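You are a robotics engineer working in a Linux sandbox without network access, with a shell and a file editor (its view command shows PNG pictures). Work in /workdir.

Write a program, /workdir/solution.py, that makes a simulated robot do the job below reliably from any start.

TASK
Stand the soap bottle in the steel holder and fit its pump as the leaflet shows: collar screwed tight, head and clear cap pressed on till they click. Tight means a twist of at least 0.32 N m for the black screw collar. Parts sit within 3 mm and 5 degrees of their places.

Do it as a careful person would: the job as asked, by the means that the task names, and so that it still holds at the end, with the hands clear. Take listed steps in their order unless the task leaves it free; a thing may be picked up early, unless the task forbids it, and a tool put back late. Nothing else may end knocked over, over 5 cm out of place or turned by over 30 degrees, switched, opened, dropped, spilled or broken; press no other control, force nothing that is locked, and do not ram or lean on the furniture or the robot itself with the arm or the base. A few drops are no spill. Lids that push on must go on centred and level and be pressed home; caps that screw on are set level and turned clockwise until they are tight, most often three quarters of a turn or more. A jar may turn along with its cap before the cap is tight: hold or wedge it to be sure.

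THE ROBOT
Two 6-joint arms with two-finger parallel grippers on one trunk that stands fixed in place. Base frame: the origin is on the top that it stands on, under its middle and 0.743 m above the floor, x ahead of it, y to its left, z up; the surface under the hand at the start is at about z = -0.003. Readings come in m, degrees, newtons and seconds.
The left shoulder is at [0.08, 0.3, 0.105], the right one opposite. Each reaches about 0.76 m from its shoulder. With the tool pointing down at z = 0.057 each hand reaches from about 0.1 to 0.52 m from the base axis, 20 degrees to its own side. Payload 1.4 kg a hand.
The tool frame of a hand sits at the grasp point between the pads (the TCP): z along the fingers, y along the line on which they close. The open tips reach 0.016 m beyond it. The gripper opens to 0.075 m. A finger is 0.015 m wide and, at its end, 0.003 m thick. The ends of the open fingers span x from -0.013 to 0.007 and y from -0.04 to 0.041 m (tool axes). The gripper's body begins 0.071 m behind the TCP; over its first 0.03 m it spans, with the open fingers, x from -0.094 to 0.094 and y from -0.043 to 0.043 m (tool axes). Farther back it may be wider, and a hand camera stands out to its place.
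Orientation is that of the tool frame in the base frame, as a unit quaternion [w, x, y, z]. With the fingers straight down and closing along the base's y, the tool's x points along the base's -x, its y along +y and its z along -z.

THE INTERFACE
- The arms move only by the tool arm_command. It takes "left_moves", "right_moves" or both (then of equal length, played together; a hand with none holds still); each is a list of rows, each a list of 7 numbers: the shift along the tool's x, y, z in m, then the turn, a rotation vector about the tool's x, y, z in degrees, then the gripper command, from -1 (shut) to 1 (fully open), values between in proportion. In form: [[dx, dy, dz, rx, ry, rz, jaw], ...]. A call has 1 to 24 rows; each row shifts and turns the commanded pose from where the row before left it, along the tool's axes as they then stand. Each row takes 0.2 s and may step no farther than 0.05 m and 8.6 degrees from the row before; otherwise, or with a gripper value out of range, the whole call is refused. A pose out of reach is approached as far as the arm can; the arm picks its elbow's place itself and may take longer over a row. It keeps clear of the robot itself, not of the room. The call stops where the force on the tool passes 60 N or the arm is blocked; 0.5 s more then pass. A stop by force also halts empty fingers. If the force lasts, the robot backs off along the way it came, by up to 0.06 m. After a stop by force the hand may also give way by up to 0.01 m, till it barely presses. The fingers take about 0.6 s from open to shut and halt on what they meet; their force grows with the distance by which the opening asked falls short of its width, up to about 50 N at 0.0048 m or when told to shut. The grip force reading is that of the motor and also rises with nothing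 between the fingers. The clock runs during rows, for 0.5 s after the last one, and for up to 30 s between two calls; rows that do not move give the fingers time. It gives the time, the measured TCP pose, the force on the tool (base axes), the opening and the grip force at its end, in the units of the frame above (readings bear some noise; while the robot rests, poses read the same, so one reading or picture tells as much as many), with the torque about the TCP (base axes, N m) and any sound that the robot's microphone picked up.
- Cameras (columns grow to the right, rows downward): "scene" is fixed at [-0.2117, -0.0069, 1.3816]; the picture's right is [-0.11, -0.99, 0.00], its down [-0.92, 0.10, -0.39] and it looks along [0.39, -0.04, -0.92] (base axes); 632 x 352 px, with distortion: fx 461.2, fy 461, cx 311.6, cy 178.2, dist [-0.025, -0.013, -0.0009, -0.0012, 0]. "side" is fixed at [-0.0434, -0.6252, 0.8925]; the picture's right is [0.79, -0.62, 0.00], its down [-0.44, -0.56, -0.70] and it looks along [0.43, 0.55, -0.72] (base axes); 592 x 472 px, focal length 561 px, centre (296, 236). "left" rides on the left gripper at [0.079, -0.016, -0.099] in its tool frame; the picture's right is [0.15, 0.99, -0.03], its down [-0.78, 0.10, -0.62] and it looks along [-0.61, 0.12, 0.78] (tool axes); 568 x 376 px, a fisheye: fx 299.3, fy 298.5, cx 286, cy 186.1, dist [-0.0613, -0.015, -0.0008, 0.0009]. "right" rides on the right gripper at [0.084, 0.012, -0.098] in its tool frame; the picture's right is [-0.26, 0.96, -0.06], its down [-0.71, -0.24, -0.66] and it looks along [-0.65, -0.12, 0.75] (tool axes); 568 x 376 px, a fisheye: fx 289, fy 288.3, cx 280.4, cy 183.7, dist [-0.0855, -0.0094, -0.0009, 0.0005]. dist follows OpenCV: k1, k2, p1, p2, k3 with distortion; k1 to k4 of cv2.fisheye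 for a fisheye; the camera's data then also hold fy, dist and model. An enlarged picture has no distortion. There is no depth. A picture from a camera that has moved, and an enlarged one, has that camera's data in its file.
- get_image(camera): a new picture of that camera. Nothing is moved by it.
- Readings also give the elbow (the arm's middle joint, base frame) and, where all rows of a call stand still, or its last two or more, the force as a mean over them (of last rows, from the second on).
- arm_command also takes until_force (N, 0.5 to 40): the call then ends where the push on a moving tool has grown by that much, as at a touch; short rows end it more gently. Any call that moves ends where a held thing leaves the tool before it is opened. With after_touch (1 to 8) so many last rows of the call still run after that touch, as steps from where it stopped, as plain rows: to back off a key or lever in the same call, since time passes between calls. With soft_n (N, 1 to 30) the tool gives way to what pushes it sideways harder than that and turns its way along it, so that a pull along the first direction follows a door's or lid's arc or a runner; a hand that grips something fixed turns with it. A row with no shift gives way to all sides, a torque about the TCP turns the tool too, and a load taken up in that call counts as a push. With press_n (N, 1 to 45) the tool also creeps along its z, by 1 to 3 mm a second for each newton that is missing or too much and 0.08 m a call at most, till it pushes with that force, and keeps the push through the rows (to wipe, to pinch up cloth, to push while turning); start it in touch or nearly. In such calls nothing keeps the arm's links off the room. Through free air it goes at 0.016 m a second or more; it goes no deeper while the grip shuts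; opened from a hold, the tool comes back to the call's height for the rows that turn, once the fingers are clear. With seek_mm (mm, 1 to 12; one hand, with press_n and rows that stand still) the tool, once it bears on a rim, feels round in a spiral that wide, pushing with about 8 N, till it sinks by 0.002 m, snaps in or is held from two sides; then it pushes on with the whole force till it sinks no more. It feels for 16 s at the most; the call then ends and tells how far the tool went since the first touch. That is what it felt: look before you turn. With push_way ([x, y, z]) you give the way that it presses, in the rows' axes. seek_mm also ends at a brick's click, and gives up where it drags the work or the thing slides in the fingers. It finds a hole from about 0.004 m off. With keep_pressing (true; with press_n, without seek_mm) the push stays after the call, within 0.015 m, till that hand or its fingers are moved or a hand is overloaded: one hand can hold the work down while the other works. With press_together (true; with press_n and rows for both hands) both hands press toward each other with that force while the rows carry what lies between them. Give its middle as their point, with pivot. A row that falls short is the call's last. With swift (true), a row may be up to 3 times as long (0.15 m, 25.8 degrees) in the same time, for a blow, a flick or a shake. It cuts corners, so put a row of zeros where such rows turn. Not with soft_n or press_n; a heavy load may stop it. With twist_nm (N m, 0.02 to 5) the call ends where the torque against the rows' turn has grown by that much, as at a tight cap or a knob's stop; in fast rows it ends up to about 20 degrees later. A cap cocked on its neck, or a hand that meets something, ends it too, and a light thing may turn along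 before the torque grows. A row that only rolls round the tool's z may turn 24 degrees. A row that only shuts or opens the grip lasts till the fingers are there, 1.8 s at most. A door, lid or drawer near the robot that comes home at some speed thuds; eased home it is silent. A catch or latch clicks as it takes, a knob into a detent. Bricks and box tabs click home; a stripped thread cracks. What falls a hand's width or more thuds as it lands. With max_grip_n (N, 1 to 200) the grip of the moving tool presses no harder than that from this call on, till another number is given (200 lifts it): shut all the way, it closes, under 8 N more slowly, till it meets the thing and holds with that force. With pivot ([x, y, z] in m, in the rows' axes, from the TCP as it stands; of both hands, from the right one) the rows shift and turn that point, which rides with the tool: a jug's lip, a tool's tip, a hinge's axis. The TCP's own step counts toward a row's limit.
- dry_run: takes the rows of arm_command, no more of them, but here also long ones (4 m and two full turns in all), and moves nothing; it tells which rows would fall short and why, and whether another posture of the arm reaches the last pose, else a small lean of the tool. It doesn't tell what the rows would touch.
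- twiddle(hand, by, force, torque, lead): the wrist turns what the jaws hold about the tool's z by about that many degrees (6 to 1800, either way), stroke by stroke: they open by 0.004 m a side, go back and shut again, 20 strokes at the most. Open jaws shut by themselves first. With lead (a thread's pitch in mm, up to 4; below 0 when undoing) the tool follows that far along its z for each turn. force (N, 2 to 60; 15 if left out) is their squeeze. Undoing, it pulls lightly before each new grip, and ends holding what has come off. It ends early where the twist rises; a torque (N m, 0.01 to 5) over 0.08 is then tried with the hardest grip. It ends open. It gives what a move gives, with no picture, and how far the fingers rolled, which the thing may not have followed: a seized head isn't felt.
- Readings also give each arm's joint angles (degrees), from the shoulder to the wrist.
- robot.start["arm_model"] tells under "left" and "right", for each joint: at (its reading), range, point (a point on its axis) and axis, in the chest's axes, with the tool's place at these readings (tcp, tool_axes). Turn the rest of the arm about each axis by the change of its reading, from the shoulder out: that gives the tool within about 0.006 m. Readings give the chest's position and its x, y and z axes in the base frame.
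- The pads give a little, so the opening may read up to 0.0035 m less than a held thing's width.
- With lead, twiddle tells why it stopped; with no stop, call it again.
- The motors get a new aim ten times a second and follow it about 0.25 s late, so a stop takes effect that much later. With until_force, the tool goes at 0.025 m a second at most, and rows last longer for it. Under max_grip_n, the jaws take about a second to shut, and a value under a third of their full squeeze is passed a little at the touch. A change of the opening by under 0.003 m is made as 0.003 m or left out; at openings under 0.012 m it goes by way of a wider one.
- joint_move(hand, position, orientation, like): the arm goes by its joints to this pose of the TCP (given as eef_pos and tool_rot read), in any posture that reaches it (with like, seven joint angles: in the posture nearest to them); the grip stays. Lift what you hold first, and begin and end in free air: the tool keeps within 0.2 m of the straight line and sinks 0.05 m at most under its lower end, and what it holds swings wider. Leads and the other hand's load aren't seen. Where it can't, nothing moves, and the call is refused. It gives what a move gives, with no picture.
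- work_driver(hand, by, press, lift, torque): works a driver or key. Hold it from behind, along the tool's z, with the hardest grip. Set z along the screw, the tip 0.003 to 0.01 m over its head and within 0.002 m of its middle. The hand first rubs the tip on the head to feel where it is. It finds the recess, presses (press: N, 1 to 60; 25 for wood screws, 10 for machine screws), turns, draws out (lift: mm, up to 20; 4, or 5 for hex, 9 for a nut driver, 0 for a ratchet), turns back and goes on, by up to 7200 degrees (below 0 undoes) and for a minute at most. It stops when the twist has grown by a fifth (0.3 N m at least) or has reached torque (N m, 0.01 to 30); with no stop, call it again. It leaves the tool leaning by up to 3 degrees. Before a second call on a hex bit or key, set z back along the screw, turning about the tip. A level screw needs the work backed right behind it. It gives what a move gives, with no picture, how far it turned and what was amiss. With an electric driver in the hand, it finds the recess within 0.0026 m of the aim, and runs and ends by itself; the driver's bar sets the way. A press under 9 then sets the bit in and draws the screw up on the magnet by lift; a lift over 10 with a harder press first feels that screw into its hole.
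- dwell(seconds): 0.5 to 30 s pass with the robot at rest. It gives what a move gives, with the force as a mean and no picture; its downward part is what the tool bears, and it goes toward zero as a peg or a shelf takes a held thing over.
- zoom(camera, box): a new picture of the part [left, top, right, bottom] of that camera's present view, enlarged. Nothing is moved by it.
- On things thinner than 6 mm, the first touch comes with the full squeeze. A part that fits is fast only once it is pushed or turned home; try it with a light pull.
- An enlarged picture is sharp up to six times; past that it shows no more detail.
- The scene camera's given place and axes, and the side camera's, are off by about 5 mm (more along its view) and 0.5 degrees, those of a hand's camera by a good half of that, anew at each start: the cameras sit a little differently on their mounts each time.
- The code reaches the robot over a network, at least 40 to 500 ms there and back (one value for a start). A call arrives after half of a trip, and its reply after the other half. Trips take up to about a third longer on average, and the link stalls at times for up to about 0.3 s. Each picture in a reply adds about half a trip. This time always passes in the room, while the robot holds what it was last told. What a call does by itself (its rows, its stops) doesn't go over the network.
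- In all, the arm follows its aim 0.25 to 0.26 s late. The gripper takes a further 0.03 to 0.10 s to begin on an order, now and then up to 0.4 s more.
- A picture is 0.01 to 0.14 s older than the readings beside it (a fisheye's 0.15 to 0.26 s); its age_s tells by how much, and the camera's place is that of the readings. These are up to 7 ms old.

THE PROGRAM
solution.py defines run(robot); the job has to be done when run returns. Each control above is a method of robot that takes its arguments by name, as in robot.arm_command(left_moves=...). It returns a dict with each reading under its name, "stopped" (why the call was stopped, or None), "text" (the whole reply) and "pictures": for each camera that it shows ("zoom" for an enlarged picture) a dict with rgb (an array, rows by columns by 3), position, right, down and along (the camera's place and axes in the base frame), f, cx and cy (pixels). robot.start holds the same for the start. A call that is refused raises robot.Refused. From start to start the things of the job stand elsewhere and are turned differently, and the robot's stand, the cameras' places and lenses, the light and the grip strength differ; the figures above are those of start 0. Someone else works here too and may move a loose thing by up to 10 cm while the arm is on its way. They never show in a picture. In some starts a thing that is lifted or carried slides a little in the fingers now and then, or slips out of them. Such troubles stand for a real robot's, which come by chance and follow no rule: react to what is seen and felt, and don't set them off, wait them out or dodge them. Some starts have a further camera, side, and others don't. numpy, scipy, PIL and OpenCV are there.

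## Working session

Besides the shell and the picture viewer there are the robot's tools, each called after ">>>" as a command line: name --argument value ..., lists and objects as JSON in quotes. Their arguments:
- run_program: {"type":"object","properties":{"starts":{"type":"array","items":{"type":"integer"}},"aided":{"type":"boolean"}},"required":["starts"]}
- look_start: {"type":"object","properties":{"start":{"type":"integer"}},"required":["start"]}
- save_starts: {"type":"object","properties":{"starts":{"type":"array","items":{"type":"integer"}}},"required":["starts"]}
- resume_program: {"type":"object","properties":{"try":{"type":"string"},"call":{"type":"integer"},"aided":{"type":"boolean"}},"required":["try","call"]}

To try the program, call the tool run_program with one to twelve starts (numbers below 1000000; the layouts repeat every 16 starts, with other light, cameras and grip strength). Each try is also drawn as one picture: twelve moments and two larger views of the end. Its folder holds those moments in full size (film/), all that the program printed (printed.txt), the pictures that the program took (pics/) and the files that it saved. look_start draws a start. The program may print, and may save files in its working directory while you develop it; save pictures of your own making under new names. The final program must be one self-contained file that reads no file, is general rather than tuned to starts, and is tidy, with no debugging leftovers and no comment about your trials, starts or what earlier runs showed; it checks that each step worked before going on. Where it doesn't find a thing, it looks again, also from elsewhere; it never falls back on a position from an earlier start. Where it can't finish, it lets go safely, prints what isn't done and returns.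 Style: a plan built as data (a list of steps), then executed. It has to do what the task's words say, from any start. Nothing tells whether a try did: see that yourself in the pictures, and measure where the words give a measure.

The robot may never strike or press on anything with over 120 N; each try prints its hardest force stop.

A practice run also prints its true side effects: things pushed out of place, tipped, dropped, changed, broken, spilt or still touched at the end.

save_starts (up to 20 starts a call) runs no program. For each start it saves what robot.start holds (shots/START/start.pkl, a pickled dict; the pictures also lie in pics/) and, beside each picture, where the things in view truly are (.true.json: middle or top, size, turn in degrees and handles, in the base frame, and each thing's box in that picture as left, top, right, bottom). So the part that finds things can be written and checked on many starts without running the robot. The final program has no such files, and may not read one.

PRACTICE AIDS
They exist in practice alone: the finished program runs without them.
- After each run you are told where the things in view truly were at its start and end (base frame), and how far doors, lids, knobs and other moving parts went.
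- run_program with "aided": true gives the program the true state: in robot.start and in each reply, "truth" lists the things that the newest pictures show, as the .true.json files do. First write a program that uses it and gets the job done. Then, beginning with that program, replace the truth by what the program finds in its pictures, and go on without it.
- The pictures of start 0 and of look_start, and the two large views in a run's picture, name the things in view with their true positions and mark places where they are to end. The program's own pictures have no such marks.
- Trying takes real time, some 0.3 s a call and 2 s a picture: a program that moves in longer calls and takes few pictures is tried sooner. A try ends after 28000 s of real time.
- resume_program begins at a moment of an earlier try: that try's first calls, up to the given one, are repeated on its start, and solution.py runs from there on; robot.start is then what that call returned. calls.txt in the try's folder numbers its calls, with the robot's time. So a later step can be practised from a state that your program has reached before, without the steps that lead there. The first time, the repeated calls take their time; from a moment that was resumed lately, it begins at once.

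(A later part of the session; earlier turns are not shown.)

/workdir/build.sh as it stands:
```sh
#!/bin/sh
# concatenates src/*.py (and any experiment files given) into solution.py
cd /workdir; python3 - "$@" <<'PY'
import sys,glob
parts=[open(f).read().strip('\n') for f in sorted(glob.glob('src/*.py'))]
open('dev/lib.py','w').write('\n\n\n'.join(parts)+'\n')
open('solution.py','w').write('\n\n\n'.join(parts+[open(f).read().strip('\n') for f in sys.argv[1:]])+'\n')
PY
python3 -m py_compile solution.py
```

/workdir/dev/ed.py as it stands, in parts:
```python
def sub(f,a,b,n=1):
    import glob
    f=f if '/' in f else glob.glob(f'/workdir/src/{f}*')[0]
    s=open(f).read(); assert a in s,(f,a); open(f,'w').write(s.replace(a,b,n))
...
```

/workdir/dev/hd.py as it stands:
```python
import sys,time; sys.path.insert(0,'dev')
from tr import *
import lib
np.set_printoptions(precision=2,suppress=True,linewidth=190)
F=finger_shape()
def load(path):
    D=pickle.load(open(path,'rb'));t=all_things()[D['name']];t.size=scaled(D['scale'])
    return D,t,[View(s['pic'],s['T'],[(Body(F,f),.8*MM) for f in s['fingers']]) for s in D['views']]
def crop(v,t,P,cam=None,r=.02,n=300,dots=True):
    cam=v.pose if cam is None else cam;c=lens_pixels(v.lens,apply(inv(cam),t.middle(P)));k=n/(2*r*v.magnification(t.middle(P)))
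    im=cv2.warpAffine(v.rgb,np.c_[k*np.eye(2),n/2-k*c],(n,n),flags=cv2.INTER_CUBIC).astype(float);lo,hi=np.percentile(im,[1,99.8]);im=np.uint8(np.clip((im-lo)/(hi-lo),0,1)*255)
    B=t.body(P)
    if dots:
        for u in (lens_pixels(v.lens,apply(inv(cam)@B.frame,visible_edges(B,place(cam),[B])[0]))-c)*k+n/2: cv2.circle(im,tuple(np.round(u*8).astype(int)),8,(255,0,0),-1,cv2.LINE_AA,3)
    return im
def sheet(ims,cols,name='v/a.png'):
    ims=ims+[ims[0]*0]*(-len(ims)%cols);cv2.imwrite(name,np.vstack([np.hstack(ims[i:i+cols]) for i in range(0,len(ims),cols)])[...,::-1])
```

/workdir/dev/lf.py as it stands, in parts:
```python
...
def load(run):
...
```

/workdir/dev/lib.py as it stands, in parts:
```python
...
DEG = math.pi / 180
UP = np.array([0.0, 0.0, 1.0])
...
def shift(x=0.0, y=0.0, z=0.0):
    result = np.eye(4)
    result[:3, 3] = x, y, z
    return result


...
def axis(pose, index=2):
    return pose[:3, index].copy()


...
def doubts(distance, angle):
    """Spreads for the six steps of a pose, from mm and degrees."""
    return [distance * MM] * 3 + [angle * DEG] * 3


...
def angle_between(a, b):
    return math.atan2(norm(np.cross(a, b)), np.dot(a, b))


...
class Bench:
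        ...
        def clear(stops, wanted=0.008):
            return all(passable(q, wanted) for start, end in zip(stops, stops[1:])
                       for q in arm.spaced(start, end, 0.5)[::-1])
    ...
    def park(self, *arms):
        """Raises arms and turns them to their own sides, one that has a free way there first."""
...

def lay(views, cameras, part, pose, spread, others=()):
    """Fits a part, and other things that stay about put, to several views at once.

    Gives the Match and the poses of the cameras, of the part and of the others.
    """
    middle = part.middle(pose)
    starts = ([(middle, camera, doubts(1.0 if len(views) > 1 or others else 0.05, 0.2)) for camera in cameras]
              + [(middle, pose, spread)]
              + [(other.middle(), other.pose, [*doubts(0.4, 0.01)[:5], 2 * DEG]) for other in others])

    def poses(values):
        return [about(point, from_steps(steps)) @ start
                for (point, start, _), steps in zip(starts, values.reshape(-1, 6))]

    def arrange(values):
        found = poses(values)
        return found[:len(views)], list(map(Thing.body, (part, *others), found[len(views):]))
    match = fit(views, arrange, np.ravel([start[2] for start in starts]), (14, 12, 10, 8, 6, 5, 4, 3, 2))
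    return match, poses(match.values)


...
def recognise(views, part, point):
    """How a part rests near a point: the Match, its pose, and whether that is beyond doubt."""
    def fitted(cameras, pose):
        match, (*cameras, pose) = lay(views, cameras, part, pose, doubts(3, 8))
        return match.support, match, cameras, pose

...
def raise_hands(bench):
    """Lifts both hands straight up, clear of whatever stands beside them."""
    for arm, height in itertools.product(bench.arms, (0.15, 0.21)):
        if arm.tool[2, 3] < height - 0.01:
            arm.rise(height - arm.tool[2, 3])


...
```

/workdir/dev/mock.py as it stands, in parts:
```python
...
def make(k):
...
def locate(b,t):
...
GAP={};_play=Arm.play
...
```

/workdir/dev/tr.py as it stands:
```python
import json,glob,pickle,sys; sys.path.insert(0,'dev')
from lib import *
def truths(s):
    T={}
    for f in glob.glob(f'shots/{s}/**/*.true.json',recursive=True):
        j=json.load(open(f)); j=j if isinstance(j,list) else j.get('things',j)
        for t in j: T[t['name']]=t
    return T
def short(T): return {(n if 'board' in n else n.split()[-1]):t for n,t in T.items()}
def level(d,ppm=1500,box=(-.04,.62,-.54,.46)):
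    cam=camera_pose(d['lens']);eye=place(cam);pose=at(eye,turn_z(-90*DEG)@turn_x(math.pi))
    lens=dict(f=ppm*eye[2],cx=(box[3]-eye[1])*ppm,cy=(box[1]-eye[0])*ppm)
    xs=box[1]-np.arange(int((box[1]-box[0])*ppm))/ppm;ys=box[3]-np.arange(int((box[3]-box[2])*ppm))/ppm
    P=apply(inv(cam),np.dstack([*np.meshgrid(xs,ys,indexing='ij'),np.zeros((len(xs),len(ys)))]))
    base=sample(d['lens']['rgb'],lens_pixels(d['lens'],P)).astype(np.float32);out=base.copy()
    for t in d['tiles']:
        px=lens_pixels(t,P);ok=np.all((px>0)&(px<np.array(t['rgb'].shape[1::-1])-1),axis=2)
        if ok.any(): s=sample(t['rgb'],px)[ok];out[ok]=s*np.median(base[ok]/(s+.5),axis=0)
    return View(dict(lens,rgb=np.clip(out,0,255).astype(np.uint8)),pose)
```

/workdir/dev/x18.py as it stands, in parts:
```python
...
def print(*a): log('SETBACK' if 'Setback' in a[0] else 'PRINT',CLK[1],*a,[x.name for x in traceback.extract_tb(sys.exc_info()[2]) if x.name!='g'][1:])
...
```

```bash
cd /workdir && sed -n '/^def stand_shape/,$p' src/40_shape.py && cat src/55_arm.py && sed -n '196,206p;259,275p' runs/065_start126/calls.txt | cut -c1-200
```

```text
def stand_shape(bases):
    """The robot's fixed parts: the mast in the middle and the arms' feet."""
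    shape = Shape().solid(ring(56, -10, 12), ring(56, 60, 12))
    shape.solid(ring(42, 60, 8), ring(42, 130, 8)).solid(ring(24, 130, 8), ring(24, 600, 8) - [100, 0, 0])
    shape.solid(block((-185, -90), (-58, 58), (690, 790)))
    for base in bases:
        foot = np.r_[base[:2], 0] / MM
        shape.solid(oblong(42, 108, -10) + foot, oblong(42, 108, 24) + foot)
        shape.solid(ring(42, 24, 10) + foot, ring(42, 80, 10) + foot)
    return shape


def fence_shape(bases):
    """Where the arms don't go: walls stand behind the table and left of it, and the robot guards its feet."""
    shape = Shape().solid(block((690, 900), (-900, 900), (0, 900)))
    for base in bases:
        foot = np.r_[base[:2], 0] / MM
        shape.solid(ring(64, 24, 8) + foot, ring(64, 135, 8) + foot)
        shape.solid(oblong(46, 116, -10) + foot, oblong(46, 116, 36) + foot, oblong(30, 112, 58) + foot)
    return shape.solid(block((-900, 900), (540, 900), (0, 900)))
# ---------------------------------------------------------------- arms

class Chain:
    """Kinematics of one arm. Joints: base, shoulder, elbow, wrist pitch, wrist swing, roll."""

    SHOULDER, UPPER, FORE, FORE_RISE, WRIST = 0.02, 0.264, 0.245, 0.06, 0.074
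    TOOL = shift(0.1663, 0, -0.044) @ turn_y(90 * DEG)
    LOW = np.array([-145, -55, -68, -87, -87, -117]) * DEG
    HIGH = np.array([145, 118, 85, 87, 87, 117]) * DEG
    RAISED = np.array([0, -32, -4, 83, 0, 0]) * DEG

    def __init__(self, start, name):
        points = np.array(start["arm_model"][name]["point"]) + start["chest position"]
        self.base = np.r_[points[0, :2], points[1, 2]]

    def frames(self, q):
        """The poses of shoulder, elbow, wrist, hand and tool."""
        shoulder = at(self.base, turn_z(q[0])) @ at([self.SHOULDER, 0, 0], turn_y(q[1]))
        elbow = shoulder @ at([0, 0, self.UPPER], turn_y(q[2]))
        wrist = elbow @ at([self.FORE, 0, self.FORE_RISE], turn_y(q[3]))
        hand = wrist @ at([self.WRIST, 0, 0], turn_z(q[4]))
        return shoulder, elbow, wrist, hand, hand @ turn_x(q[5]) @ self.TOOL

    def tool(self, q):
        return self.frames(q)[-1]

    def joints(self, tool):
        """The joint angles for a tool pose, limits aside, or None if it is too far."""
        hand = tool @ inv(self.TOOL)
        reach = place(hand) - self.base
        base = heading(reach)
        local = turn_z(-base) @ hand
        swing = math.asin(np.clip(local[1, 0], -1, 1))
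        pitch = wrap(math.atan2(-local[2, 0], local[0, 0]) - 1) + 1
        rolled = turn_z(-swing) @ turn_y(-pitch) @ local
        x = math.hypot(*reach[:2]) - self.SHOULDER - self.WRIST * math.cos(pitch)
        z = reach[2] + self.WRIST * math.sin(pitch)
        fore = math.hypot(self.FORE, self.FORE_RISE)
        cosine = (x * x + z * z - self.UPPER ** 2 - fore ** 2) / (2 * self.UPPER * fore)
        if abs(cosine) > 1:
            return None
        bend = math.acos(cosine)
        shoulder = math.atan2(x, z) - math.atan2(fore * math.sin(bend), self.UPPER + fore * cosine)
        elbow = bend - math.atan2(self.FORE, self.FORE_RISE)
        return np.array([base, shoulder, elbow, pitch - shoulder - elbow, swing,
                         math.atan2(rolled[2, 1], rolled[1, 1])])


class Arm:
    """One arm, moved by true tool poses: the joints' offsets and friction are allowed for."""

    SLACK = np.array([0.3, 0.6, 0.45, 0.47, 0.5, 0.5]) * DEG  # how far a joint trails its aim
    STIFFNESS = np.array([80, 80, 80, 10, 10, 10])  # N m for each radian that it trails
    STRAIN = 23 * DEG  # how far a joint may trail before the arm counts as blocked
    WIDEST = 0.075
    ROWS = 24

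    def __init__(self, robot, name):
        self.robot, self.name = robot, name
        self.chain = Chain(robot.start, name)
        eye = robot.start["pictures"]["scene"]["position"]
        swing = 40 if name == "left" else np.interp(eye[1], (-0.35, -0.15), (-90, -40))
        self.parked = Chain.RAISED + [swing * DEG, 0, 0, 0, 0, 0]  # out of the scene camera's way
        self.offset = np.zeros(6)  # true joint angles less their readings
        self.drift = np.eye(4)  # what the offsets leave over, about the present posture
        self.mishaps = []  # postures in which the present step went wrong
        self.width = self.WIDEST
        self.load = None  # the thing in the fingers
        self.hold = None  # its pose in the tool's frame
        self.source = None  # and the pose that it was taken from
        self.note(robot.start)
        self.aim = self.q.copy()
        self.lens = robot.start["pictures"][name]
        self.mount = inv(self.chain.tool(self.q)) @ camera_pose(self.lens)
        self.links, self.hand, self.finger = link_shapes(), hand_shape(self.mount), finger_shape()

    def note(self, reply):
        """Takes over the readings of a reply."""
        read = shift(*reply[self.name + "_eef_pos"])
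        read[:3, :3] = Rotation.from_quat(np.roll(reply[self.name + "_tool_rot"], -1)).as_matrix()
        self.q = self.chain.joints(read)
        self.opening = reply[self.name + "_opening"]
        self.force = np.array(reply[self.name + "_wrist_force"])
        self.torque = np.array(reply[self.name + "_ft_torque"])
        self.clicked = "snap" in (reply.get("heard") or "")
        if self.clicked and self.load:
            self.load.clicked = self.load.stuck = True

    @property
    def tool(self):
        return self.tool_at(self.q)

    def tool_at(self, q):
        return self.drift @ self.chain.tool(q + self.offset)

    def bodies(self, q, opening):
        """Upper arm, forearm, wrist, hand and the two fingers."""
        frames = [self.drift @ frame for frame in self.chain.frames(q + self.offset)]
        return [*map(Body, self.links, frames), Body(self.hand, frames[-1]),
                *both_fingers(self.finger, frames[-1], opening)]

    def bearing(self, point):
        return heading(point - self.chain.base)

    def joints(self, tool, margin=1.0 * DEG):
        """The joint readings at a true tool pose, or None if it is out of reach."""
        q = self.chain.joints(inv(self.drift) @ tool)
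        if q is None:
            return None
        q -= self.offset
        return q if np.all((q > Chain.LOW + margin) & (q < Chain.HIGH - margin)) else None

    def needed(self, tool):
        q = self.joints(tool, 0.0)
        if q is None:
            raise Setback(f"the {self.name} hand can't reach that far")
        return q

    def distrust(self, q):
        """How much has gone wrong about a posture: 1 for each mishap right there."""
        return sum(max(1 - norm(q - other) / (30 * DEG), 0) for other in self.mishaps)

    @property
    def away(self):
        """Whether the arm is anywhere but parked."""
        return np.abs(self.parked - self.q).max() > 3 * DEG

    @property
    def gripping(self):
        """Whether something keeps the fingers from closing as far as they are told."""
        return self.opening > self.width + 4 * MM

    def rows(self, aims):
        """Joint aims as the argument of a call."""
        jaw = float(np.clip(2 * self.width / self.WIDEST - 1, -1, 1))
        poses = [self.chain.tool(q) for q in (self.aim, *aims)]
        steps = [to_steps(inv(a) @ b) for a, b in zip(poses, poses[1:])]
        return {self.name + "_moves": [[*step[:3].round(6).tolist(), *(step[3:] / DEG).round(4).tolist(), jaw]
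                                       for step in steps]}

    def play(self, aims, free=True, **options):
        """Moves through joint aims. `free`: they end with nothing pushing on the hand.

        A soft load may seem to leave the fingers as it gives; if it is still there, the move goes on.
        """
        aims, alarms = np.clip(aims, Chain.LOW, Chain.HIGH), 0
        while len(aims):
            aims = np.vstack([self.spaced(start, end, 1.38) for start, end in zip([self.aim, *aims], aims)])
            batch, opening = aims[:self.ROWS], self.opening
            reply = self.robot.arm_command(**self.rows(batch), **options)
            self.note(reply)
            stop = reply["stopped"] or "out of reach" * ("out of reach" in reply["text"])
            self.aim = self.q.copy() if stop else batch[-1]
            aims = aims[np.argmin(norm(batch - self.q, axis=1)) if stop else self.ROWS:]
            alarms += bool(stop)
            if self.load and not (self.gripping and self.opening > 0.75 * opening):
                raise Setback(f"the {self.load.name} has slipped")
            if stop and ("left the tool" not in stop or alarms > 4):
                raise Setback(f"the {self.name} arm: {stop}")
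        if free:
            self.aim = self.q + np.clip(self.aim - self.q, -1.2 * self.SLACK, 1.2 * self.SLACK)

    def follow(self, path, free=True):
        """Moves through joint readings, each joint aimed ahead by its slack."""
        aims, lead, last = [], self.aim - self.q, self.q
        for q in path:
            lead = np.clip(lead + 3 * (q - last), -0.85 * self.SLACK, 0.85 * self.SLACK)
            aims.append(q + lead)
            last = q
        self.play(aims, free)

    def spaced(self, start, end, pace=1.0):
        """Joint readings from start (left out) to end, a row apart at the given share of full pace."""
        poses = [self.chain.tool(q) for q in np.linspace(start, end, 7)]
        steps = np.array([to_steps(inv(a) @ b) for a, b in zip(poses, poses[1:])])
        rows = max(norm(steps[:, :3], axis=1).max() / 0.034, norm(steps[:, 3:], axis=1).max() / 0.1)
        return np.linspace(start, end, int(6 * rows / pace) + 2)[1:]

    def line(self, tool, step=6 * MM, free=True):
        """Moves straight to a true tool pose, by a step a row."""
        self.follow([self.needed(pose) for pose in straight(self.tool, tool, step, 4 * DEG)], free)

    def above(self, tool, height):
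        """The pose that high over a tool pose, leant outward only as far as it must be."""
        goal = shift(z=height) @ tool
        sideways = np.cross(unit((place(goal) - self.chain.base) * [1, 1, 0]), UP)
        leant = (about(place(goal), turn(sideways * lean * DEG)) @ goal for lean in range(0, 40, 2))
        return next((pose for pose in leant if self.joints(pose) is not None), goal)

    def rise(self, height):
        self.line(self.above(self.tool, height))

    def settle(self, tool, point=(0, 0, 0), within=0.6 * MM, tries=10):
        """Nudges the joints till a point of the tool is where the pose `tool` puts it."""
        goal = self.needed(tool)
        eager = np.full(6, 0.55)
        for nudges in range(tries):
            miss = (apply(tool, point) - apply(self.tool, point)) * [1, 1, 0.5]
            if norm(miss) < within and norm(to_steps(inv(self.tool) @ tool)[3:]) < 0.8 * DEG:
                break
            if nudges > 1 and norm(miss) > 7 * MM:
                raise Setback(f"something is in the way of the {self.name} hand")
            before, error = self.q, goal - self.q
            wanted = np.abs(error) > np.array([0.04, 0.06, 0.06, 0.08, 0.1, 0.25]) * DEG
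            self.play([self.q + wanted * (error + np.sign(error) * eager * self.SLACK)])
            stuck = wanted & ((self.q - before) * np.sign(error) < 0.3 * np.abs(error))
            passed = wanted & ((goal - self.q) * np.sign(error) < -0.05 * DEG)
            eager = np.clip(eager + 0.2 * stuck - 0.2 * passed, 0.3, 1.6)

    def give(self, q, point):
        """How far each joint trails its aim for each newton with which a point of the hand bears down."""
        local = apply(inv(self.tool_at(q)), point)
        drops = [point[2] - apply(self.tool_at(q + nudge), local)[2] for nudge in 1e-5 * np.eye(6)]
        return np.divide(drops, 1e-5 * self.STIFFNESS)

    def strength(self, q, point):
        """The hardest push that may be asked there: neither a joint nor the hand may trail too far."""
        give = self.give(q, point)
        return self.STRAIN / max(np.abs(give).max(), 2.4 * give ** 2 @ self.STIFFNESS)

    def push(self, point, force):
        """Bears down on a point, more and more, up to about a force or till something clicks.

        Where the hand twists under the load, it is steered back.
        """
        start, give, twist = self.tool, self.give(self.q, point), 0.0
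        most = min(1.3 * force, self.strength(self.q, point))
        while most > 12 and "fall short" in self.robot.dry_run(**self.rows([self.q + most * give]))["text"]:
            most *= 0.9
        for asked in np.linspace(0, most, int(most / 5) + 2)[1:]:
            twist += 0.7 * to_steps(self.tool @ inv(start))[5]
            q = self.joints(about(point, turn_z(-np.clip(twist, -6 * DEG, 6 * DEG))) @ start, -math.pi)
            try:
                self.play([q + (asked - less) * give for less in (2.5, 0, 0)], free=False)
            except Setback:
                if self.clicked or asked < 12:
                    break
                return self.push(point, 0.65 * asked)
            if self.clicked or self.force[2] > force + 4:
                break
        return self.clicked

    def relax(self):
        """Takes the force out of the joints where they stand."""
        for _ in range(2):
            self.play(self.spaced(self.aim, self.q, 0.5), free=False)

    def grip(self, width, force=200):
        self.width = min(width, self.WIDEST)
        if abs(self.width - self.opening) > MM:
            self.play([self.aim], max_grip_n=force)

    def view(self, point, radius):
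        """An enlarged picture of a ball about a point."""
        camera = self.tool @ self.mount
        fingers = both_fingers(self.finger, inv(self.mount), self.opening)
        return View(zoom_on(self.robot, self.name, self.lens, camera, point, radius), camera,
                    [(finger, 0.8 * MM) for finger in fingers])
196 419.7 s zoom
197 428.9 s arm_command
198 435.9 s arm_command
199 436.1 s zoom
200 447.2 s arm_command
201 449.5 s arm_command
202 452.8 s arm_command
203 454.0 s arm_command
204 454.9 s arm_command
205 456.0 s arm_command
206 456.9 s arm_command
259 586.9 s arm_command
260 591.0 s arm_command
261 592.3 s arm_command
262 592.5 s zoom
263 595.5 s arm_command
264 595.7 s zoom
265 608.3 s arm_command
266 616.0 s arm_command
267 623.4 s arm_command
268 630.3 s arm_command
269 631.2 s arm_command
270 632.1 s arm_command
271 633.0 s arm_command
272 633.9 s arm_command
273 640.1 s arm_command
274 645.4 s arm_command
275 646.3 s arm_command
```

```bash
cd /workdir && cat dev/mock.py && python3 - <<'EOF'
import json,glob
for k in range(16):
    f=glob.glob('/workdir/shots/%d/**/*.true.json'%k,recursive=True)
    T={}
    for x in f:
        d=json.load(open(x))
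        for t in (d if isinstance(d,list) else d.get('things',[])): T[t['name']]=t
    l=[t for n,t in T.items() if 'leaflet' in n or 'instruction' in n]
    print(k,[(t['centre'],t['yaw'],t['size']) for t in l])
EOF
```

```text
"""offline kinematic run of the plan: python3 dev/mock.py layouts...  (>=100: shuffled small parts)"""
import os,sys,time,traceback; sys.path.insert(0,'dev')
from tr import *
import lib
np.set_printoptions(precision=0,suppress=True,linewidth=190)
NM=dict(rack='bottle board',board='cap board')
class Mock:
    def __init__(s,k):
        s.start=pickle.load(open(f'shots/{k}/start.pkl','rb'));s.r={k:v for k,v in s.start.items() if k!='pictures'};s.r.update(stopped=None,text='');s.rows=0;s.floor=0
    def arm_command(s,**kw):
        h='left' if 'left_moves' in kw else 'right';T=shift(*s.r[h+'_eef_pos']);T[:3,:3]=Rotation.from_quat(np.roll(s.r[h+'_tool_rot'],-1)).as_matrix()
        for r in kw[h+'_moves']:
            assert norm(r[:3])<.05 and norm(r[3:6])<8.6;T=T@from_steps(np.r_[r[:3],np.array(r[3:6])*DEG]);s.rows+=1
        s.r[h+'_eef_pos']=place(T);s.r[h+'_tool_rot']=np.roll(Rotation.from_matrix(T[:3,:3]).as_quat(),1);s.r[h+'_opening']=max((r[6]+1)/2*.075,s.floor);return dict(s.r)
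def make(k):
    R=Mock(k%16);b=Bench(R);T=short(truths(k%16));b.scale=T['holder']['size'][0]/.106;b.table=T['holder']['foot_top_z'][0];rng=np.random.default_rng(k)
    for a in b.arms: a.offset=rng.normal(0,1.2*DEG,6);a.SLACK=a.SLACK*0
    for n,t in b.things.items():
        tr=T[NM.get(n,n)];c=np.array(tr['centre']);Y=turn_z(tr['yaw']*DEG);t.size=scaled(b.scale if n not in('leaflet','board') else 1)
        if n=='leaflet': t.pose=at(c,Y)@shift(*-np.array(tr['size'])/2);continue
        if tr['tilt']>45: Y=Y@turn_z(math.pi*(rng.integers(2)+.5*(n=='head')))@turn_y(90*DEG)@turn_z(rng.uniform(1,5))
        t.pose=at(c-t.middle(Y),Y)
    if k>=100:
        t=b.things['holder'];t.pose=shift(*rng.uniform(-.02,.02,2))@t.pose@turn_z(rng.uniform(0,7))
        for n in ('collar','head','cap'):
            t=b.things[n];c=t.middle()
            while True:
                Y=turn_z(rng.uniform(0,7))@turn_y(DEG*rng.choice({'cap':[90,90,90,0],'head':[0,0,90,180],'collar':[0,0,0,90,180]}[n]))@turn_z(rng.uniform(1,5));p=b.ground(c+rng.uniform(-.07,.07,3))
                t.pose=at(p-t.middle(Y)*[1,1,0]-UP*t.heights(Y)[0],Y)
                if gaps_to([t.body(shift(z=.008)@t.pose)],[o.body() for o in b.resting([t])]+[b.stand]).min()>.006: break
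    return b
OUT=[]
def locate(b,t):
    V=[]
    class W: pass
    def view(a,*k): w=W();w.pose=a.tool@a.mount;return w
    b.view=view;lib.correct=lambda *a:np.eye(4)
    for i in range(2):
        V.append(close_view(b,t,t.middle(),V))
        if V[-1] is None: raise Setback('no view')
    if angle_between(*[place(v.pose)-t.middle() for v in V])<30*DEG: OUT.append('(narrow)')
    if 'V' in os.environ: OUT.append(str([(int(angle_between(place(v.pose)-t.middle(),UP)/DEG),int(100*norm(place(v.pose)-t.middle()))) for v in V]))
def measure(b,arms,t,tilt,stack=()):
    if arms[0].load is t: t.pose=arms[0].tool@arms[0].hold
def hook(n,f):
    g=getattr(lib,n)
    def h(*a): r=g(*a);return f(r,*a) or r
    setattr(lib,n,h)
lib.locate,lib.measure=locate,measure;Arm.push=lambda a,p,f:(f>20 and OUT.append("F%d"%(.83*a.strength(a.q,p)))) or (f>30 and not a.load)
hook('plan_grasp',lambda r,b,t:OUT.append('%s%s%d'%(r[0].name[0].upper(),'' if r[2] is None else '~%d:'%(r[2]/DEG),angle_between(axis(r[1]),-UP)/DEG)))
hook('watch',lambda r,*a:OUT.append('MONO') if len(r)<2 else None)
hook('plan_screwing',lambda r,b,c:OUT.append('%s%d T%.2f %s g%.1f l%d'%(r[0].name[0].upper(),len(r[1])*6-6,[t for t,x,_ in braces(b,b.other(r[0])) if np.allclose(x,r[2])][0],'back' if axis(r[2],1)[2]*np.sign(axis(hand_pose(UP,0,1,1.57),1)[2])>0 else 'straight',1+1000*gaps_to(both_fingers(r[0].finger,r[2],0),[b.stack[1].body()])[0],angle_between(axis(r[2]),-UP)/DEG)))
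def pd(b,arm,*a):
    t=arm.load;PD(b,arm,*a);m=t.middle();z=axis(t.pose);q=round(t.tilt/(90*DEG))
    P=align(z,UP if q==0 else -UP if q==2 else z*[1,1,0])@t.pose;P=shift(*m-t.middle(P))@P;t.pose=shift(z=b.ground(m)[2]-t.heights(P)[0])@P
    OUT.append('(%d)'%(angle_between(z,axis(t.pose))/DEG))
PD=lib.put_down;lib.put_down=pd
def st(r,*a):
    c=B.things['collar'];c.pose=shift(z=-min(.004*B.scale,misfit(B,c,-13)[1]))@c.pose;return misfit(B,c,-13)[1]<.001
hook('stroke',st)
WALL={0:((0,.57),(.7,.575),.73),1:((.4,.555),(.77,.53),.76),2:((0,.6),(.77,.53),.75),3:((.25,.57),(.74,.54),.72),4:((0,.49),(.7,.49),.65),5:((.1,.56),(.73,.535),.72),6:((.42,.53),(.77,.5),.76),7:((.2,.5),(.7,.535),.72),8:((0,.6),(.69,.59),.68),9:((.25,.48),(.71,.44),.69),10:((.3,.58),(.74,.56),.71),11:((0,.5),(.77,.495),.77),12:((0,.62),(.7,.61),.69),13:((0,.59),(.67,.63),.68),14:((.3,.6),(.66,.14),2),15:((0,.505),(.71,.475),.7)}
GAP={};_play=Arm.play
def play(a,aims,*x,**k):
    p,q,bx=WALL[K%16];n=unit(np.array([p[1]-q[1],q[0]-p[0]]))
    for u in aims:
        P=np.vstack([apply(B.frame,np.vstack(B.shape.corners)) for B in a.bodies(u,a.opening)])[:,:2]
        g=min(-((P-p)@n).max(),bx-P[:,0].max());f=[s.name for s in traceback.extract_stack() if s.name in('<module>','park','calibrate','close_view','watch','pick','set_on','screw_tight','press_on','raise_hands')][-1][:5]
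        GAP[f]=min(GAP.get(f,9),g)
    _play(a,aims,*x,**k)
Arm.play=play
def calib(b):
    class W: fixtures=0
    b.view=Arm.view=lib.plan_view=lambda *a:W();lib.find_mount=lambda *a:0;lib.adjust=lambda b,m,s,o:OUT.append('cal%d'%len(s)) or np.eye(4)
    P={n:t.pose for n,t in b.things.items()};calibrate(b)
    for n,t in b.things.items(): t.pose=P[n]
if __name__=='__main__':
  for k in map(int,sys.argv[1:]):
    K=k;GAP.clear();B=b=make(k);OUT.clear();t0=time.time()
    try:
        raise_hands(b)
        b.park(*b.arms);"CAL" in os.environ and calib(b)
        for f,n in ((set_on,'bottle'),(set_on,'pump'),(set_on,'collar'),(screw_tight,'collar'),(set_on,'head'),(press_on,'head'),(set_on,'cap'),(press_on,'cap')):
            if n=='head' and 'SC' in os.environ: break
            if f is set_on and 'SC' in os.environ: t=b.things[n];t.pose=seat_pose(b,t,t.seat.rest,0);b.stack.append(t);b.view=lambda *a:0;lib.correct=lambda *a:np.eye(4);continue
            OUT.append('|'+(n[:3] if f is set_on else f.__name__[:2]));b.robot.floor=b.things[n].width-.001 if f is not press_on else 0;f(b,b.things[n])
    except Setback as e: OUT.append('FAIL %s %s'%(e,[x.name for x in traceback.extract_tb(e.__traceback__)][1:]))
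    print(k,*OUT,*['%s:%d'%(f,g*1000) for f,g in GAP.items() if g<-.01],'%ds'%(time.time()-t0),flush=True)
0 [([0.588, -0.317, 0.132], -84.0, [0.428, 0.196, 0.27])]
1 [([0.55, -0.424, 0.126], -87.0, [0.401, 0.184, 0.253])]
2 [([0.563, -0.413, 0.114], -98.0, [0.389, 0.178, 0.246])]
3 [([0.533, -0.291, 0.135], -95.0, [0.447, 0.205, 0.282])]
4 [([0.507, -0.356, 0.128], -91.0, [0.432, 0.198, 0.273])]
5 [([0.509, -0.394, 0.131], -82.0, [0.435, 0.2, 0.275])]
6 [([0.546, -0.339, 0.14], -91.0, [0.445, 0.204, 0.281])]
7 [([0.556, -0.378, 0.123], -86.0, [0.397, 0.182, 0.251])]
8 [([0.501, -0.293, 0.116], -87.0, [0.396, 0.182, 0.25])]
9 [([0.48, -0.461, 0.134], -96.0, [0.435, 0.199, 0.275])]
10 [([0.517, -0.305, 0.121], -88.0, [0.414, 0.19, 0.262])]
11 [([0.584, -0.407, 0.133], -87.0, [0.454, 0.208, 0.287])]
12 [([0.512, -0.33, 0.135], -93.0, [0.454, 0.208, 0.287])]
13 [([0.562, -0.222, 0.12], -84.0, [0.4, 0.183, 0.253])]
14 [([0.687, -0.121, 0.138], -52.0, [0.439, 0.201, 0.278])]
15 [([0.556, -0.461, 0.114], -95.0, [0.389, 0.178, 0.246])]
```

```bash
cd /workdir && cat dev/ed.py && python3 - <<'EOF'
import sys; sys.path.insert(0,'dev')
from ed import *
sub('82','''def lay(views, cameras, part, pose, spread, others=()):
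    """Fits a part, and other things that stay about put, to several views at once.

    Gives the Match and the poses of the cameras, of the part and of the others.
    """
    middle = part.middle(pose)
    starts = ([(middle, camera, doubts(1.0 if len(views) > 1 or others else 0.05, 0.2)) for camera in cameras]
''','''def lay(views, cameras, part, pose, spread, others=(), play=1.0):
    """Fits a part, and other things that stay about put, to several views whose cameras have some mm of play.

    Gives the Match and the poses of the cameras, of the part and of the others.
    """
    middle, play = part.middle(pose), play if len(views) > 1 or others else 0.05
    starts = ([(middle, camera, doubts(play, 0.2)) for camera in cameras]
''')
sub('82','lay(views, cameras, part, pose, doubts(3, 8))','lay(views, cameras, part, pose, doubts(3, 8), play=3.0)')
EOF
./build.sh && cat > dev/ac2.py <<'EOF'
import sys,glob; sys.path.insert(0,'dev')
from hd import *
F_=sorted(f for f in glob.glob('runs/05[6789]_*/rec*.pkl')+glob.glob('runs/06*/rec*.pkl'))
o=lib.lay
for f in F_[int(sys.argv[1])::2]:
    D,t,V=load(f);s=f[5:-4];PP=[]
    for play in (1.,3.):
        lib.lay=lambda *a,play=0,p=play:o(*a,play=p)
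        m,P,sure=lib.recognise(V,t,D['point']);PP.append(P)
        s+=' | %.2f %s t%d'%(m.score,'S' if sure else '-',angle_between(axis(P),UP)/DEG)
    print(s,'| d%d'%(angle_between(axis(PP[0]),axis(PP[1]))/DEG),'s%d'%(angle_between(axis(PP[0],0),axis(PP[1],0))/DEG*(t.name=='head')),'T%s'%(D['truth'] or {}).get('tilt'),flush=True)
EOF
ls runs/05[6789]_*/rec*.pkl runs/06*/rec*.pkl | wc -l
export OMP_NUM_THREADS=1; (nohup python3 dev/ac2.py 0 > /tmp/b0 2>&1 &  nohup python3 dev/ac2.py 1 > /tmp/b1 2>&1 &) ; sleep 2; cat src/85_grasp.py
```

```text
def sub(f,a,b,n=1):
    import glob
    f=f if '/' in f else glob.glob(f'/workdir/src/{f}*')[0]
    s=open(f).read(); assert a in s,(f,a); open(f,'w').write(s.replace(a,b,n))
def cut(f,a,b,new):
    import glob
    f=f if '/' in f else glob.glob(f'/workdir/src/{f}*')[0]
    s=open(f).read(); i=s.index(a); j=s.index(b,i) if b else len(s); open(f,'w').write(s[:i]+new+s[j:])
607
# ---------------------------------------------------------------- taking parts and putting them down

PADS = np.array([1, 0, 8]) * MM  # the middle of the pads' ends, in the tool's frame
CLEARANCE = 16 * MM  # how much wider than a part the fingers open
LEANS = np.arange(-30, 52, 3) * DEG
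NO_WAY = np.inf, None
SETTLES = 23 * DEG  # a part that is let go no farther than this from a rest falls into it


def pads_at(point, facing, lean):
    return hand_pose(point, facing, lean) @ shift(*-PADS)


def tips_under(tool, level):
    """How far a tool has to be raised for its fingertips to clear a level."""
    return max(level + 2.5 * MM - apply(tool, block((-5, 7), (0,), (16,)) * MM)[:, 2].min(), 0)


def choices(bench, arm, options, lift, opening, but=(), margin=4 * DEG, push=0):
    """The (cost, tool) options that the arm can come down to, easiest first.

    Awkward postures, tight places and lack of strength for a push add to the cost.
    """
    obstacles, queue = bench.obstacles(arm, but), []
    for number, (cost, tool) in enumerate(options):
        postures = (arm.joints(shift(z=up) @ tool, margin) for up in (lift, lift / 2, 0.01, 0))
        postures = list(itertools.takewhile(lambda q: q is not None, postures))
        if len(postures) == 4 and ((distrust := max(map(arm.distrust, postures))) < 1.4 or bench.leeway):
            lean = angle_between(axis(tool), -UP)
            cost += abs(lean - 12 * DEG) + 0.3 * norm(postures[-1][4:]) + 3 * distrust
            if push > 10:
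                cost += 8 * max(1 - arm.strength(postures[-1], apply(tool, PADS)) / (1.25 * push), 0)
            heapq.heappush(queue, (cost, number, tool, postures))
    while queue:
        cost, number, tool, postures = heapq.heappop(queue)
        if not postures:
            yield cost, tool
        elif (least := bench.room(arm, postures.pop(), obstacles, opening)) > -bench.leeway:
            room = min(least + 8 * MM, *(bench.room(arm, q, obstacles, opening) for q in postures))
            if room > MM - bench.leeway:
                heapq.heappush(queue, (cost + 150 * max(0.009 - room, 0), number, tool, []))


def grasps(part):
    """Tool poses at which a part can be taken as it rests; the fingers close across its axis."""
    along = axis(part.pose)
    if abs(along[2]) > 0.7:
        frame = part.pose if along[2] > 0 else part.pose @ turn_x(math.pi)
        sides, leans = part.grip.standing, LEANS[::2]
    else:
        frame, sides, leans = turn_z(heading(along)), part.grip.lying, LEANS
    for height, side, lean in itertools.product(part.grip.heights, sides, leans):
        tool = at(part.on_axis(height), frame) @ pads_at((0, 0, 0), side * DEG, lean)
        yield 0.01 * height, shift(z=tips_under(tool, part.heights()[0])) @ tool


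def seat_pose(bench, part, height, spin):
    """The pose of a part on the axis of its base, turned by a spin against the bottle.

    Above the stack it is centred on the outline of the topmost part, whose nozzle it may have to pass.
    """
    bottle, topmost = bench.stack[:2][-1], bench.stack[-1]
    point = bench.things[part.seat.base].on_axis(height)
    if point[2] > topmost.top[2]:
        point += apply(topmost.body().frame, topmost.shape.middle) - topmost.middle()
    return at(point, turn_z(heading(axis(bottle.pose, 0)) + spin))


def ways_to_seat(bench, arm, part, hold, margin=4 * DEG):
    """Tool poses at which a part, held so, rests in its seat."""
    seat = part.seat
    tools = (seat_pose(bench, part, seat.rest, spin * DEG) @ inv(hold) for spin in range(0, 360, seat.period))
    options = [(0, tool) for tool in tools if angle_between(axis(tool), -UP) < seat.lean * DEG - margin]
    lift = (seat.stops[0] - seat.rest) * MM * bench.scale
    return choices(bench, arm, options, lift, part.width + CLEARANCE, [part], margin, seat.push)


def free_spots(bench, arm, part):
    """The roomiest level places within easy reach."""
    things = [thing.body() for thing in bench.resting([part]) if thing.name != "board"] + [bench.stand]
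    found = []
    for swing, reach in itertools.product(range(-40, 41, 10), np.arange(0.18, 0.37, 0.03)):
        spot = bench.ground(arm.chain.base + reach * axis(turn_z(swing * DEG), 0))
        if all(bench.ground(spot + beside)[2] == spot[2] for beside in ring(part.shape.radius + 0.012, 0, 8)):
            room = min(shape.gaps(apply(inv(frame), [spot + 0.01 * UP]))[0] for shape, frame in things)
            found.append((min(room, 0.12) - 0.15 * norm(spot - part.middle()), spot))
    return [spot for _, spot in best_first(found)[:5]]


def off_tilt(hold, lean, tilt):
    """How far from a tilt a part is that is held so in a hand with that lean."""
    return abs(angle_between(axis(hand_pose(UP, 0, lean) @ hold), UP) - tilt)


def ways_to_rest(bench, arm, part, hold, tilt, spots):
    """Tool poses at which a part, held so, touches the ground and settles with about that tilt.

    One that is left lying is laid across the arm's reach, where the hand can lean the most.
    """
    options = []
    for lean in LEANS:
        off = off_tilt(hold, lean, tilt)
        for spot, swing in itertools.product(spots if off < SETTLES else (), range(-105, 106, 15)):
            tool = hand_pose(spot, arm.bearing(spot) + swing * DEG, lean)
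            foot = np.r_[part.middle(tool @ hold)[:2], part.heights(tool @ hold)[0]]
            lengthwise = abs(axis(tool @ hold) @ unit(spot - arm.chain.base))
            fall = tips_under(tool, foot[2])
            cost = 5 * off + 4 * math.sin(tilt) * lengthwise + 0.6 * fall / MM
            options.append((cost, shift(*spot - foot + fall * UP) @ tool))
    return choices(bench, arm, options, 0.04, part.width + CLEARANCE, [part])


def best_grasp(bench, arm, part, tilt):
    """The easiest tool pose on a part from which an arm can seat it or, with a tilt given, rest it so."""
    options = [(cost, tool) for cost, tool in grasps(part) if arm.joints(tool) is not None]
    if tilt is not None:
        spots = free_spots(bench, arm, part)
        options = [(5 * min(off_tilt(inv(tool) @ part.pose, lean, tilt) for lean in LEANS[1:-1:2]), tool)
                   for _, tool in options]
    least, best = np.inf, None
    for cost, tool in choices(bench, arm, options, part.grip.lift * MM, part.width + CLEARANCE, [part]):
        if cost > least or tilt is not None and best is not None:
            break
        hold = inv(tool) @ part.pose
        ways = (ways_to_seat(bench, arm, part, hold) if tilt is None
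                else ways_to_rest(bench, arm, part, hold, tilt, spots))
        cost += 2 * next(ways, NO_WAY)[0]
        if cost < least:
            least, best = cost, tool
    return best


def next_tilts(part):
    """What a grasp may serve for, best first: to seat a part (None), to rest it a quarter turn
    nearer to upright, or just to move it."""
    quarters = round(part.tilt / (90 * DEG))
    return [None, *(90 * DEG * less for less in (range(quarters + 1)[-2:] if part.stands else [1]))]


def plan_grasp(bench, part):
    """An arm, its tool pose on the part, and the tilt with which to rest the part first, if any."""
    for bench.leeway, part.grip, tilt, arm in itertools.product(
            (0, 5 * MM), GRIPS[part.name], next_tilts(part), bench.nearest_first(part.middle())):
        if any(arm.joints(tool) is not None for _, tool in grasps(part)):
            bench.park(bench.other(arm))
            tool = best_grasp(bench, arm, part, tilt)
            if tool is not None:
                return arm, tool, tilt
    raise Setback(f"no hand can take the {part.name} where it is")


def plan_rest(bench, arm, part, tilt):
    """The tool pose at which to rest a held part with a tilt, if it can be so that the next grasp gets on."""
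    ways, tried = ways_to_rest(bench, arm, part, arm.hold, tilt, free_spots(bench, arm, part)), []
    for _, tool in itertools.islice(distinct(ways, 40, 25), 20):
        pose = tool @ arm.hold
        along = math.cos(tilt) * UP + math.sin(tilt) * unit(axis(pose) * [1, 1, 0])
        settled = about(part.middle(pose), align(axis(pose), along)) @ pose
        part.pose = shift(z=part.heights(pose)[0] - part.heights(settled)[0]) @ settled
        if any(best_grasp(bench, arm, part, then) is not None for then in next_tilts(part)[:-1]):
            return tool
        tried.append(tool)
    if not tried:
        raise Setback(f"there is no place to stand the {part.name} up")
    return tried[0]


def pick(bench, arm, part, tool):
    """Comes down on a part, following it by eye, grips it and lifts it."""
    grip, width = part.grip, part.width
    heights = [0.04] * int(part.heights()[1] - tool[2, 3] > 0.02) + [0.02, 0, 0]
    arm.grip(width + CLEARANCE)
    bench.travel(arm, arm.needed(arm.above(tool, heights[0] + 0.025)))
    for height in heights:
        before = part.pose
        measure(bench, [arm], part, 0.05)
        tool = part.pose @ inv(before) @ tool
        if norm(place(tool) + height * UP - place(arm.tool)) > 4 * MM:
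            arm.line(shift(z=height) @ tool)
    arm.settle(tool, PADS, MM, 5)
    arm.grip(0, grip.force)
    if not 0.78 * width < arm.opening < width + 6 * MM:
        raise Setback(f"the fingers did not close on the {part.name}")
    arm.load, arm.hold, arm.source = part, inv(arm.tool) @ part.pose, part.pose
    arm.rise(grip.lift * MM)
    measure(bench, [arm], part, 4)


def let_go(arm, lift):
    part, arm.load = arm.load, None
    arm.relax()
    part.pose = arm.tool @ arm.hold
    arm.grip(max(arm.opening, part.width) + CLEARANCE)
    arm.rise(lift)


def put_down(bench, arm, tool, lift):
    bench.travel(arm, arm.needed(shift(z=lift) @ tool))
    arm.line(shift(z=-3 * MM) @ tool, 4 * MM, free=False)
    let_go(arm, 0.04)


def fetch(bench, part):
    """Takes a located part so that it can be seated, standing it up first if need be: the arm."""
    for _ in range(5):
        arm, tool, tilt = plan_grasp(bench, part)
        pick(bench, arm, part, tool)
        if tilt is None:
            return arm
        put_down(bench, arm, plan_rest(bench, arm, part, tilt), 0.04)
        locate(bench, part)
    raise Setback(f"the {part.name} won't stand up")


def put_back(bench, arm):
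    """Puts a hand's load where it was taken from, or else on any free spot."""
    part = arm.load
    with contextlib.suppress(Setback):
        measure(bench, [arm], part, 4)
    lift, spots = part.grip.lift * MM, free_spots(bench, arm, part)
    ways = [choices(bench, arm, [(0, arm.source @ inv(arm.hold))], lift, part.width, [part], DEG)]
    ways += [ways_to_rest(bench, arm, part, arm.hold, tilt * DEG, spots)
             for tilt in ((0, 90, 180) if part.stands else (90, 70))]
    for height, options in zip((lift, 0.04, 0.04, 0.04), ways):
        for _, tool in options:
            return put_down(bench, arm, tool, height)
    raise Setback(f"there is no place to put the {part.name} down")


def sort_out_load(bench, arm):
    """Relaxes an arm and opens its hand, unless that holds a part which would fall."""
    with contextlib.suppress(Setback):
        arm.relax()
    if part := arm.load:
        part.pose = arm.tool @ arm.hold
        beside, above, *_ = misfit(bench, part, part.seat.rest)
        if not arm.gripping:
            arm.load, part.pose = None, seat_pose(bench, part, part.seat.rest, 0) if beside < 0.02 else None
        elif part.stuck or max(beside, above) < 3 * MM and part.seat.push < 10:
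            arm.load = None
    if arm.gripping and not arm.load:
        arm.grip(arm.opening + CLEARANCE)


def stand_down(bench):
    """After a setback: frees both hands, puts down what they hold and parks them."""
    for arm in bench.arms:
        if arm.away:
            arm.mishaps.append(arm.q)
        sort_out_load(bench, arm)
    for arm in sorted(bench.arms, key=lambda arm: -arm.tool[2, 3]):
        with contextlib.suppress(Setback):
            for _ in range(6):
                if bench.room(arm, arm.q, bench.obstacles(arm), laden=True) < 0.012:
                    arm.rise(0.025)
    for arm in bench.arms:
        if arm.load:
            bench.park(bench.other(arm))
            put_back(bench, arm)
    bench.park(*bench.arms)
```

```bash
cd /workdir && cat > dev/pk.py <<'EOF'
import sys; sys.path.insert(0,'dev')
from mock import *
import mock
for k in map(int,sys.argv[1:]):
    mock.K=k;rng=np.random.default_rng(k);bad=0
    pts=[np.array([-.047,-.045,.005]),np.array([-.06,-.06,.005]),np.array([.365,.55,.005])]*(k==14)+[np.r_[rng.uniform([-.07,-.56],[.2 if i%2 else .65,.5]),.005] for i in range(int(os.environ.get('N',8)))]
    for p in pts:
        b=make(k);raise_hands(b);GAP.clear()
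        if k==14: b.arms[1].parked[0]=-90*DEG
        b.park(*b.arms);t=b.things['head'];t.pose=shift(*p)
        if not any(norm(p-a.chain.base)<.575 for a in b.arms): continue
        try: mock.locate(b,t)
        except Setback as e: print(k,(p*1000).round(),e);
        t.pose=None;Q=[a.q/DEG for a in b.arms if a.away]
        try: b.park(*b.arms)
        except Setback as e: print(k,(p*1000).round(),'PARK',e,Q)
        if min(GAP.values())<0: print(k,(p*1000).round(),'wall',GAP)
EOF
N=0 python3 dev/pk.py 14
```

```text
14 [-47. -45.   5.] PARK there is no clear way for the right arm [array([139.,  16.,   4.,  83., -30.,  31.])]
14 [-60. -60.   5.] PARK there is no clear way for the right arm [array([130.,   9.,  12.,  72., -18.,  15.])]
14 [365. 550.   5.] wall {'park': np.float64(0.010319170437016129), 'close': np.float64(-0.037682747916641)}
```

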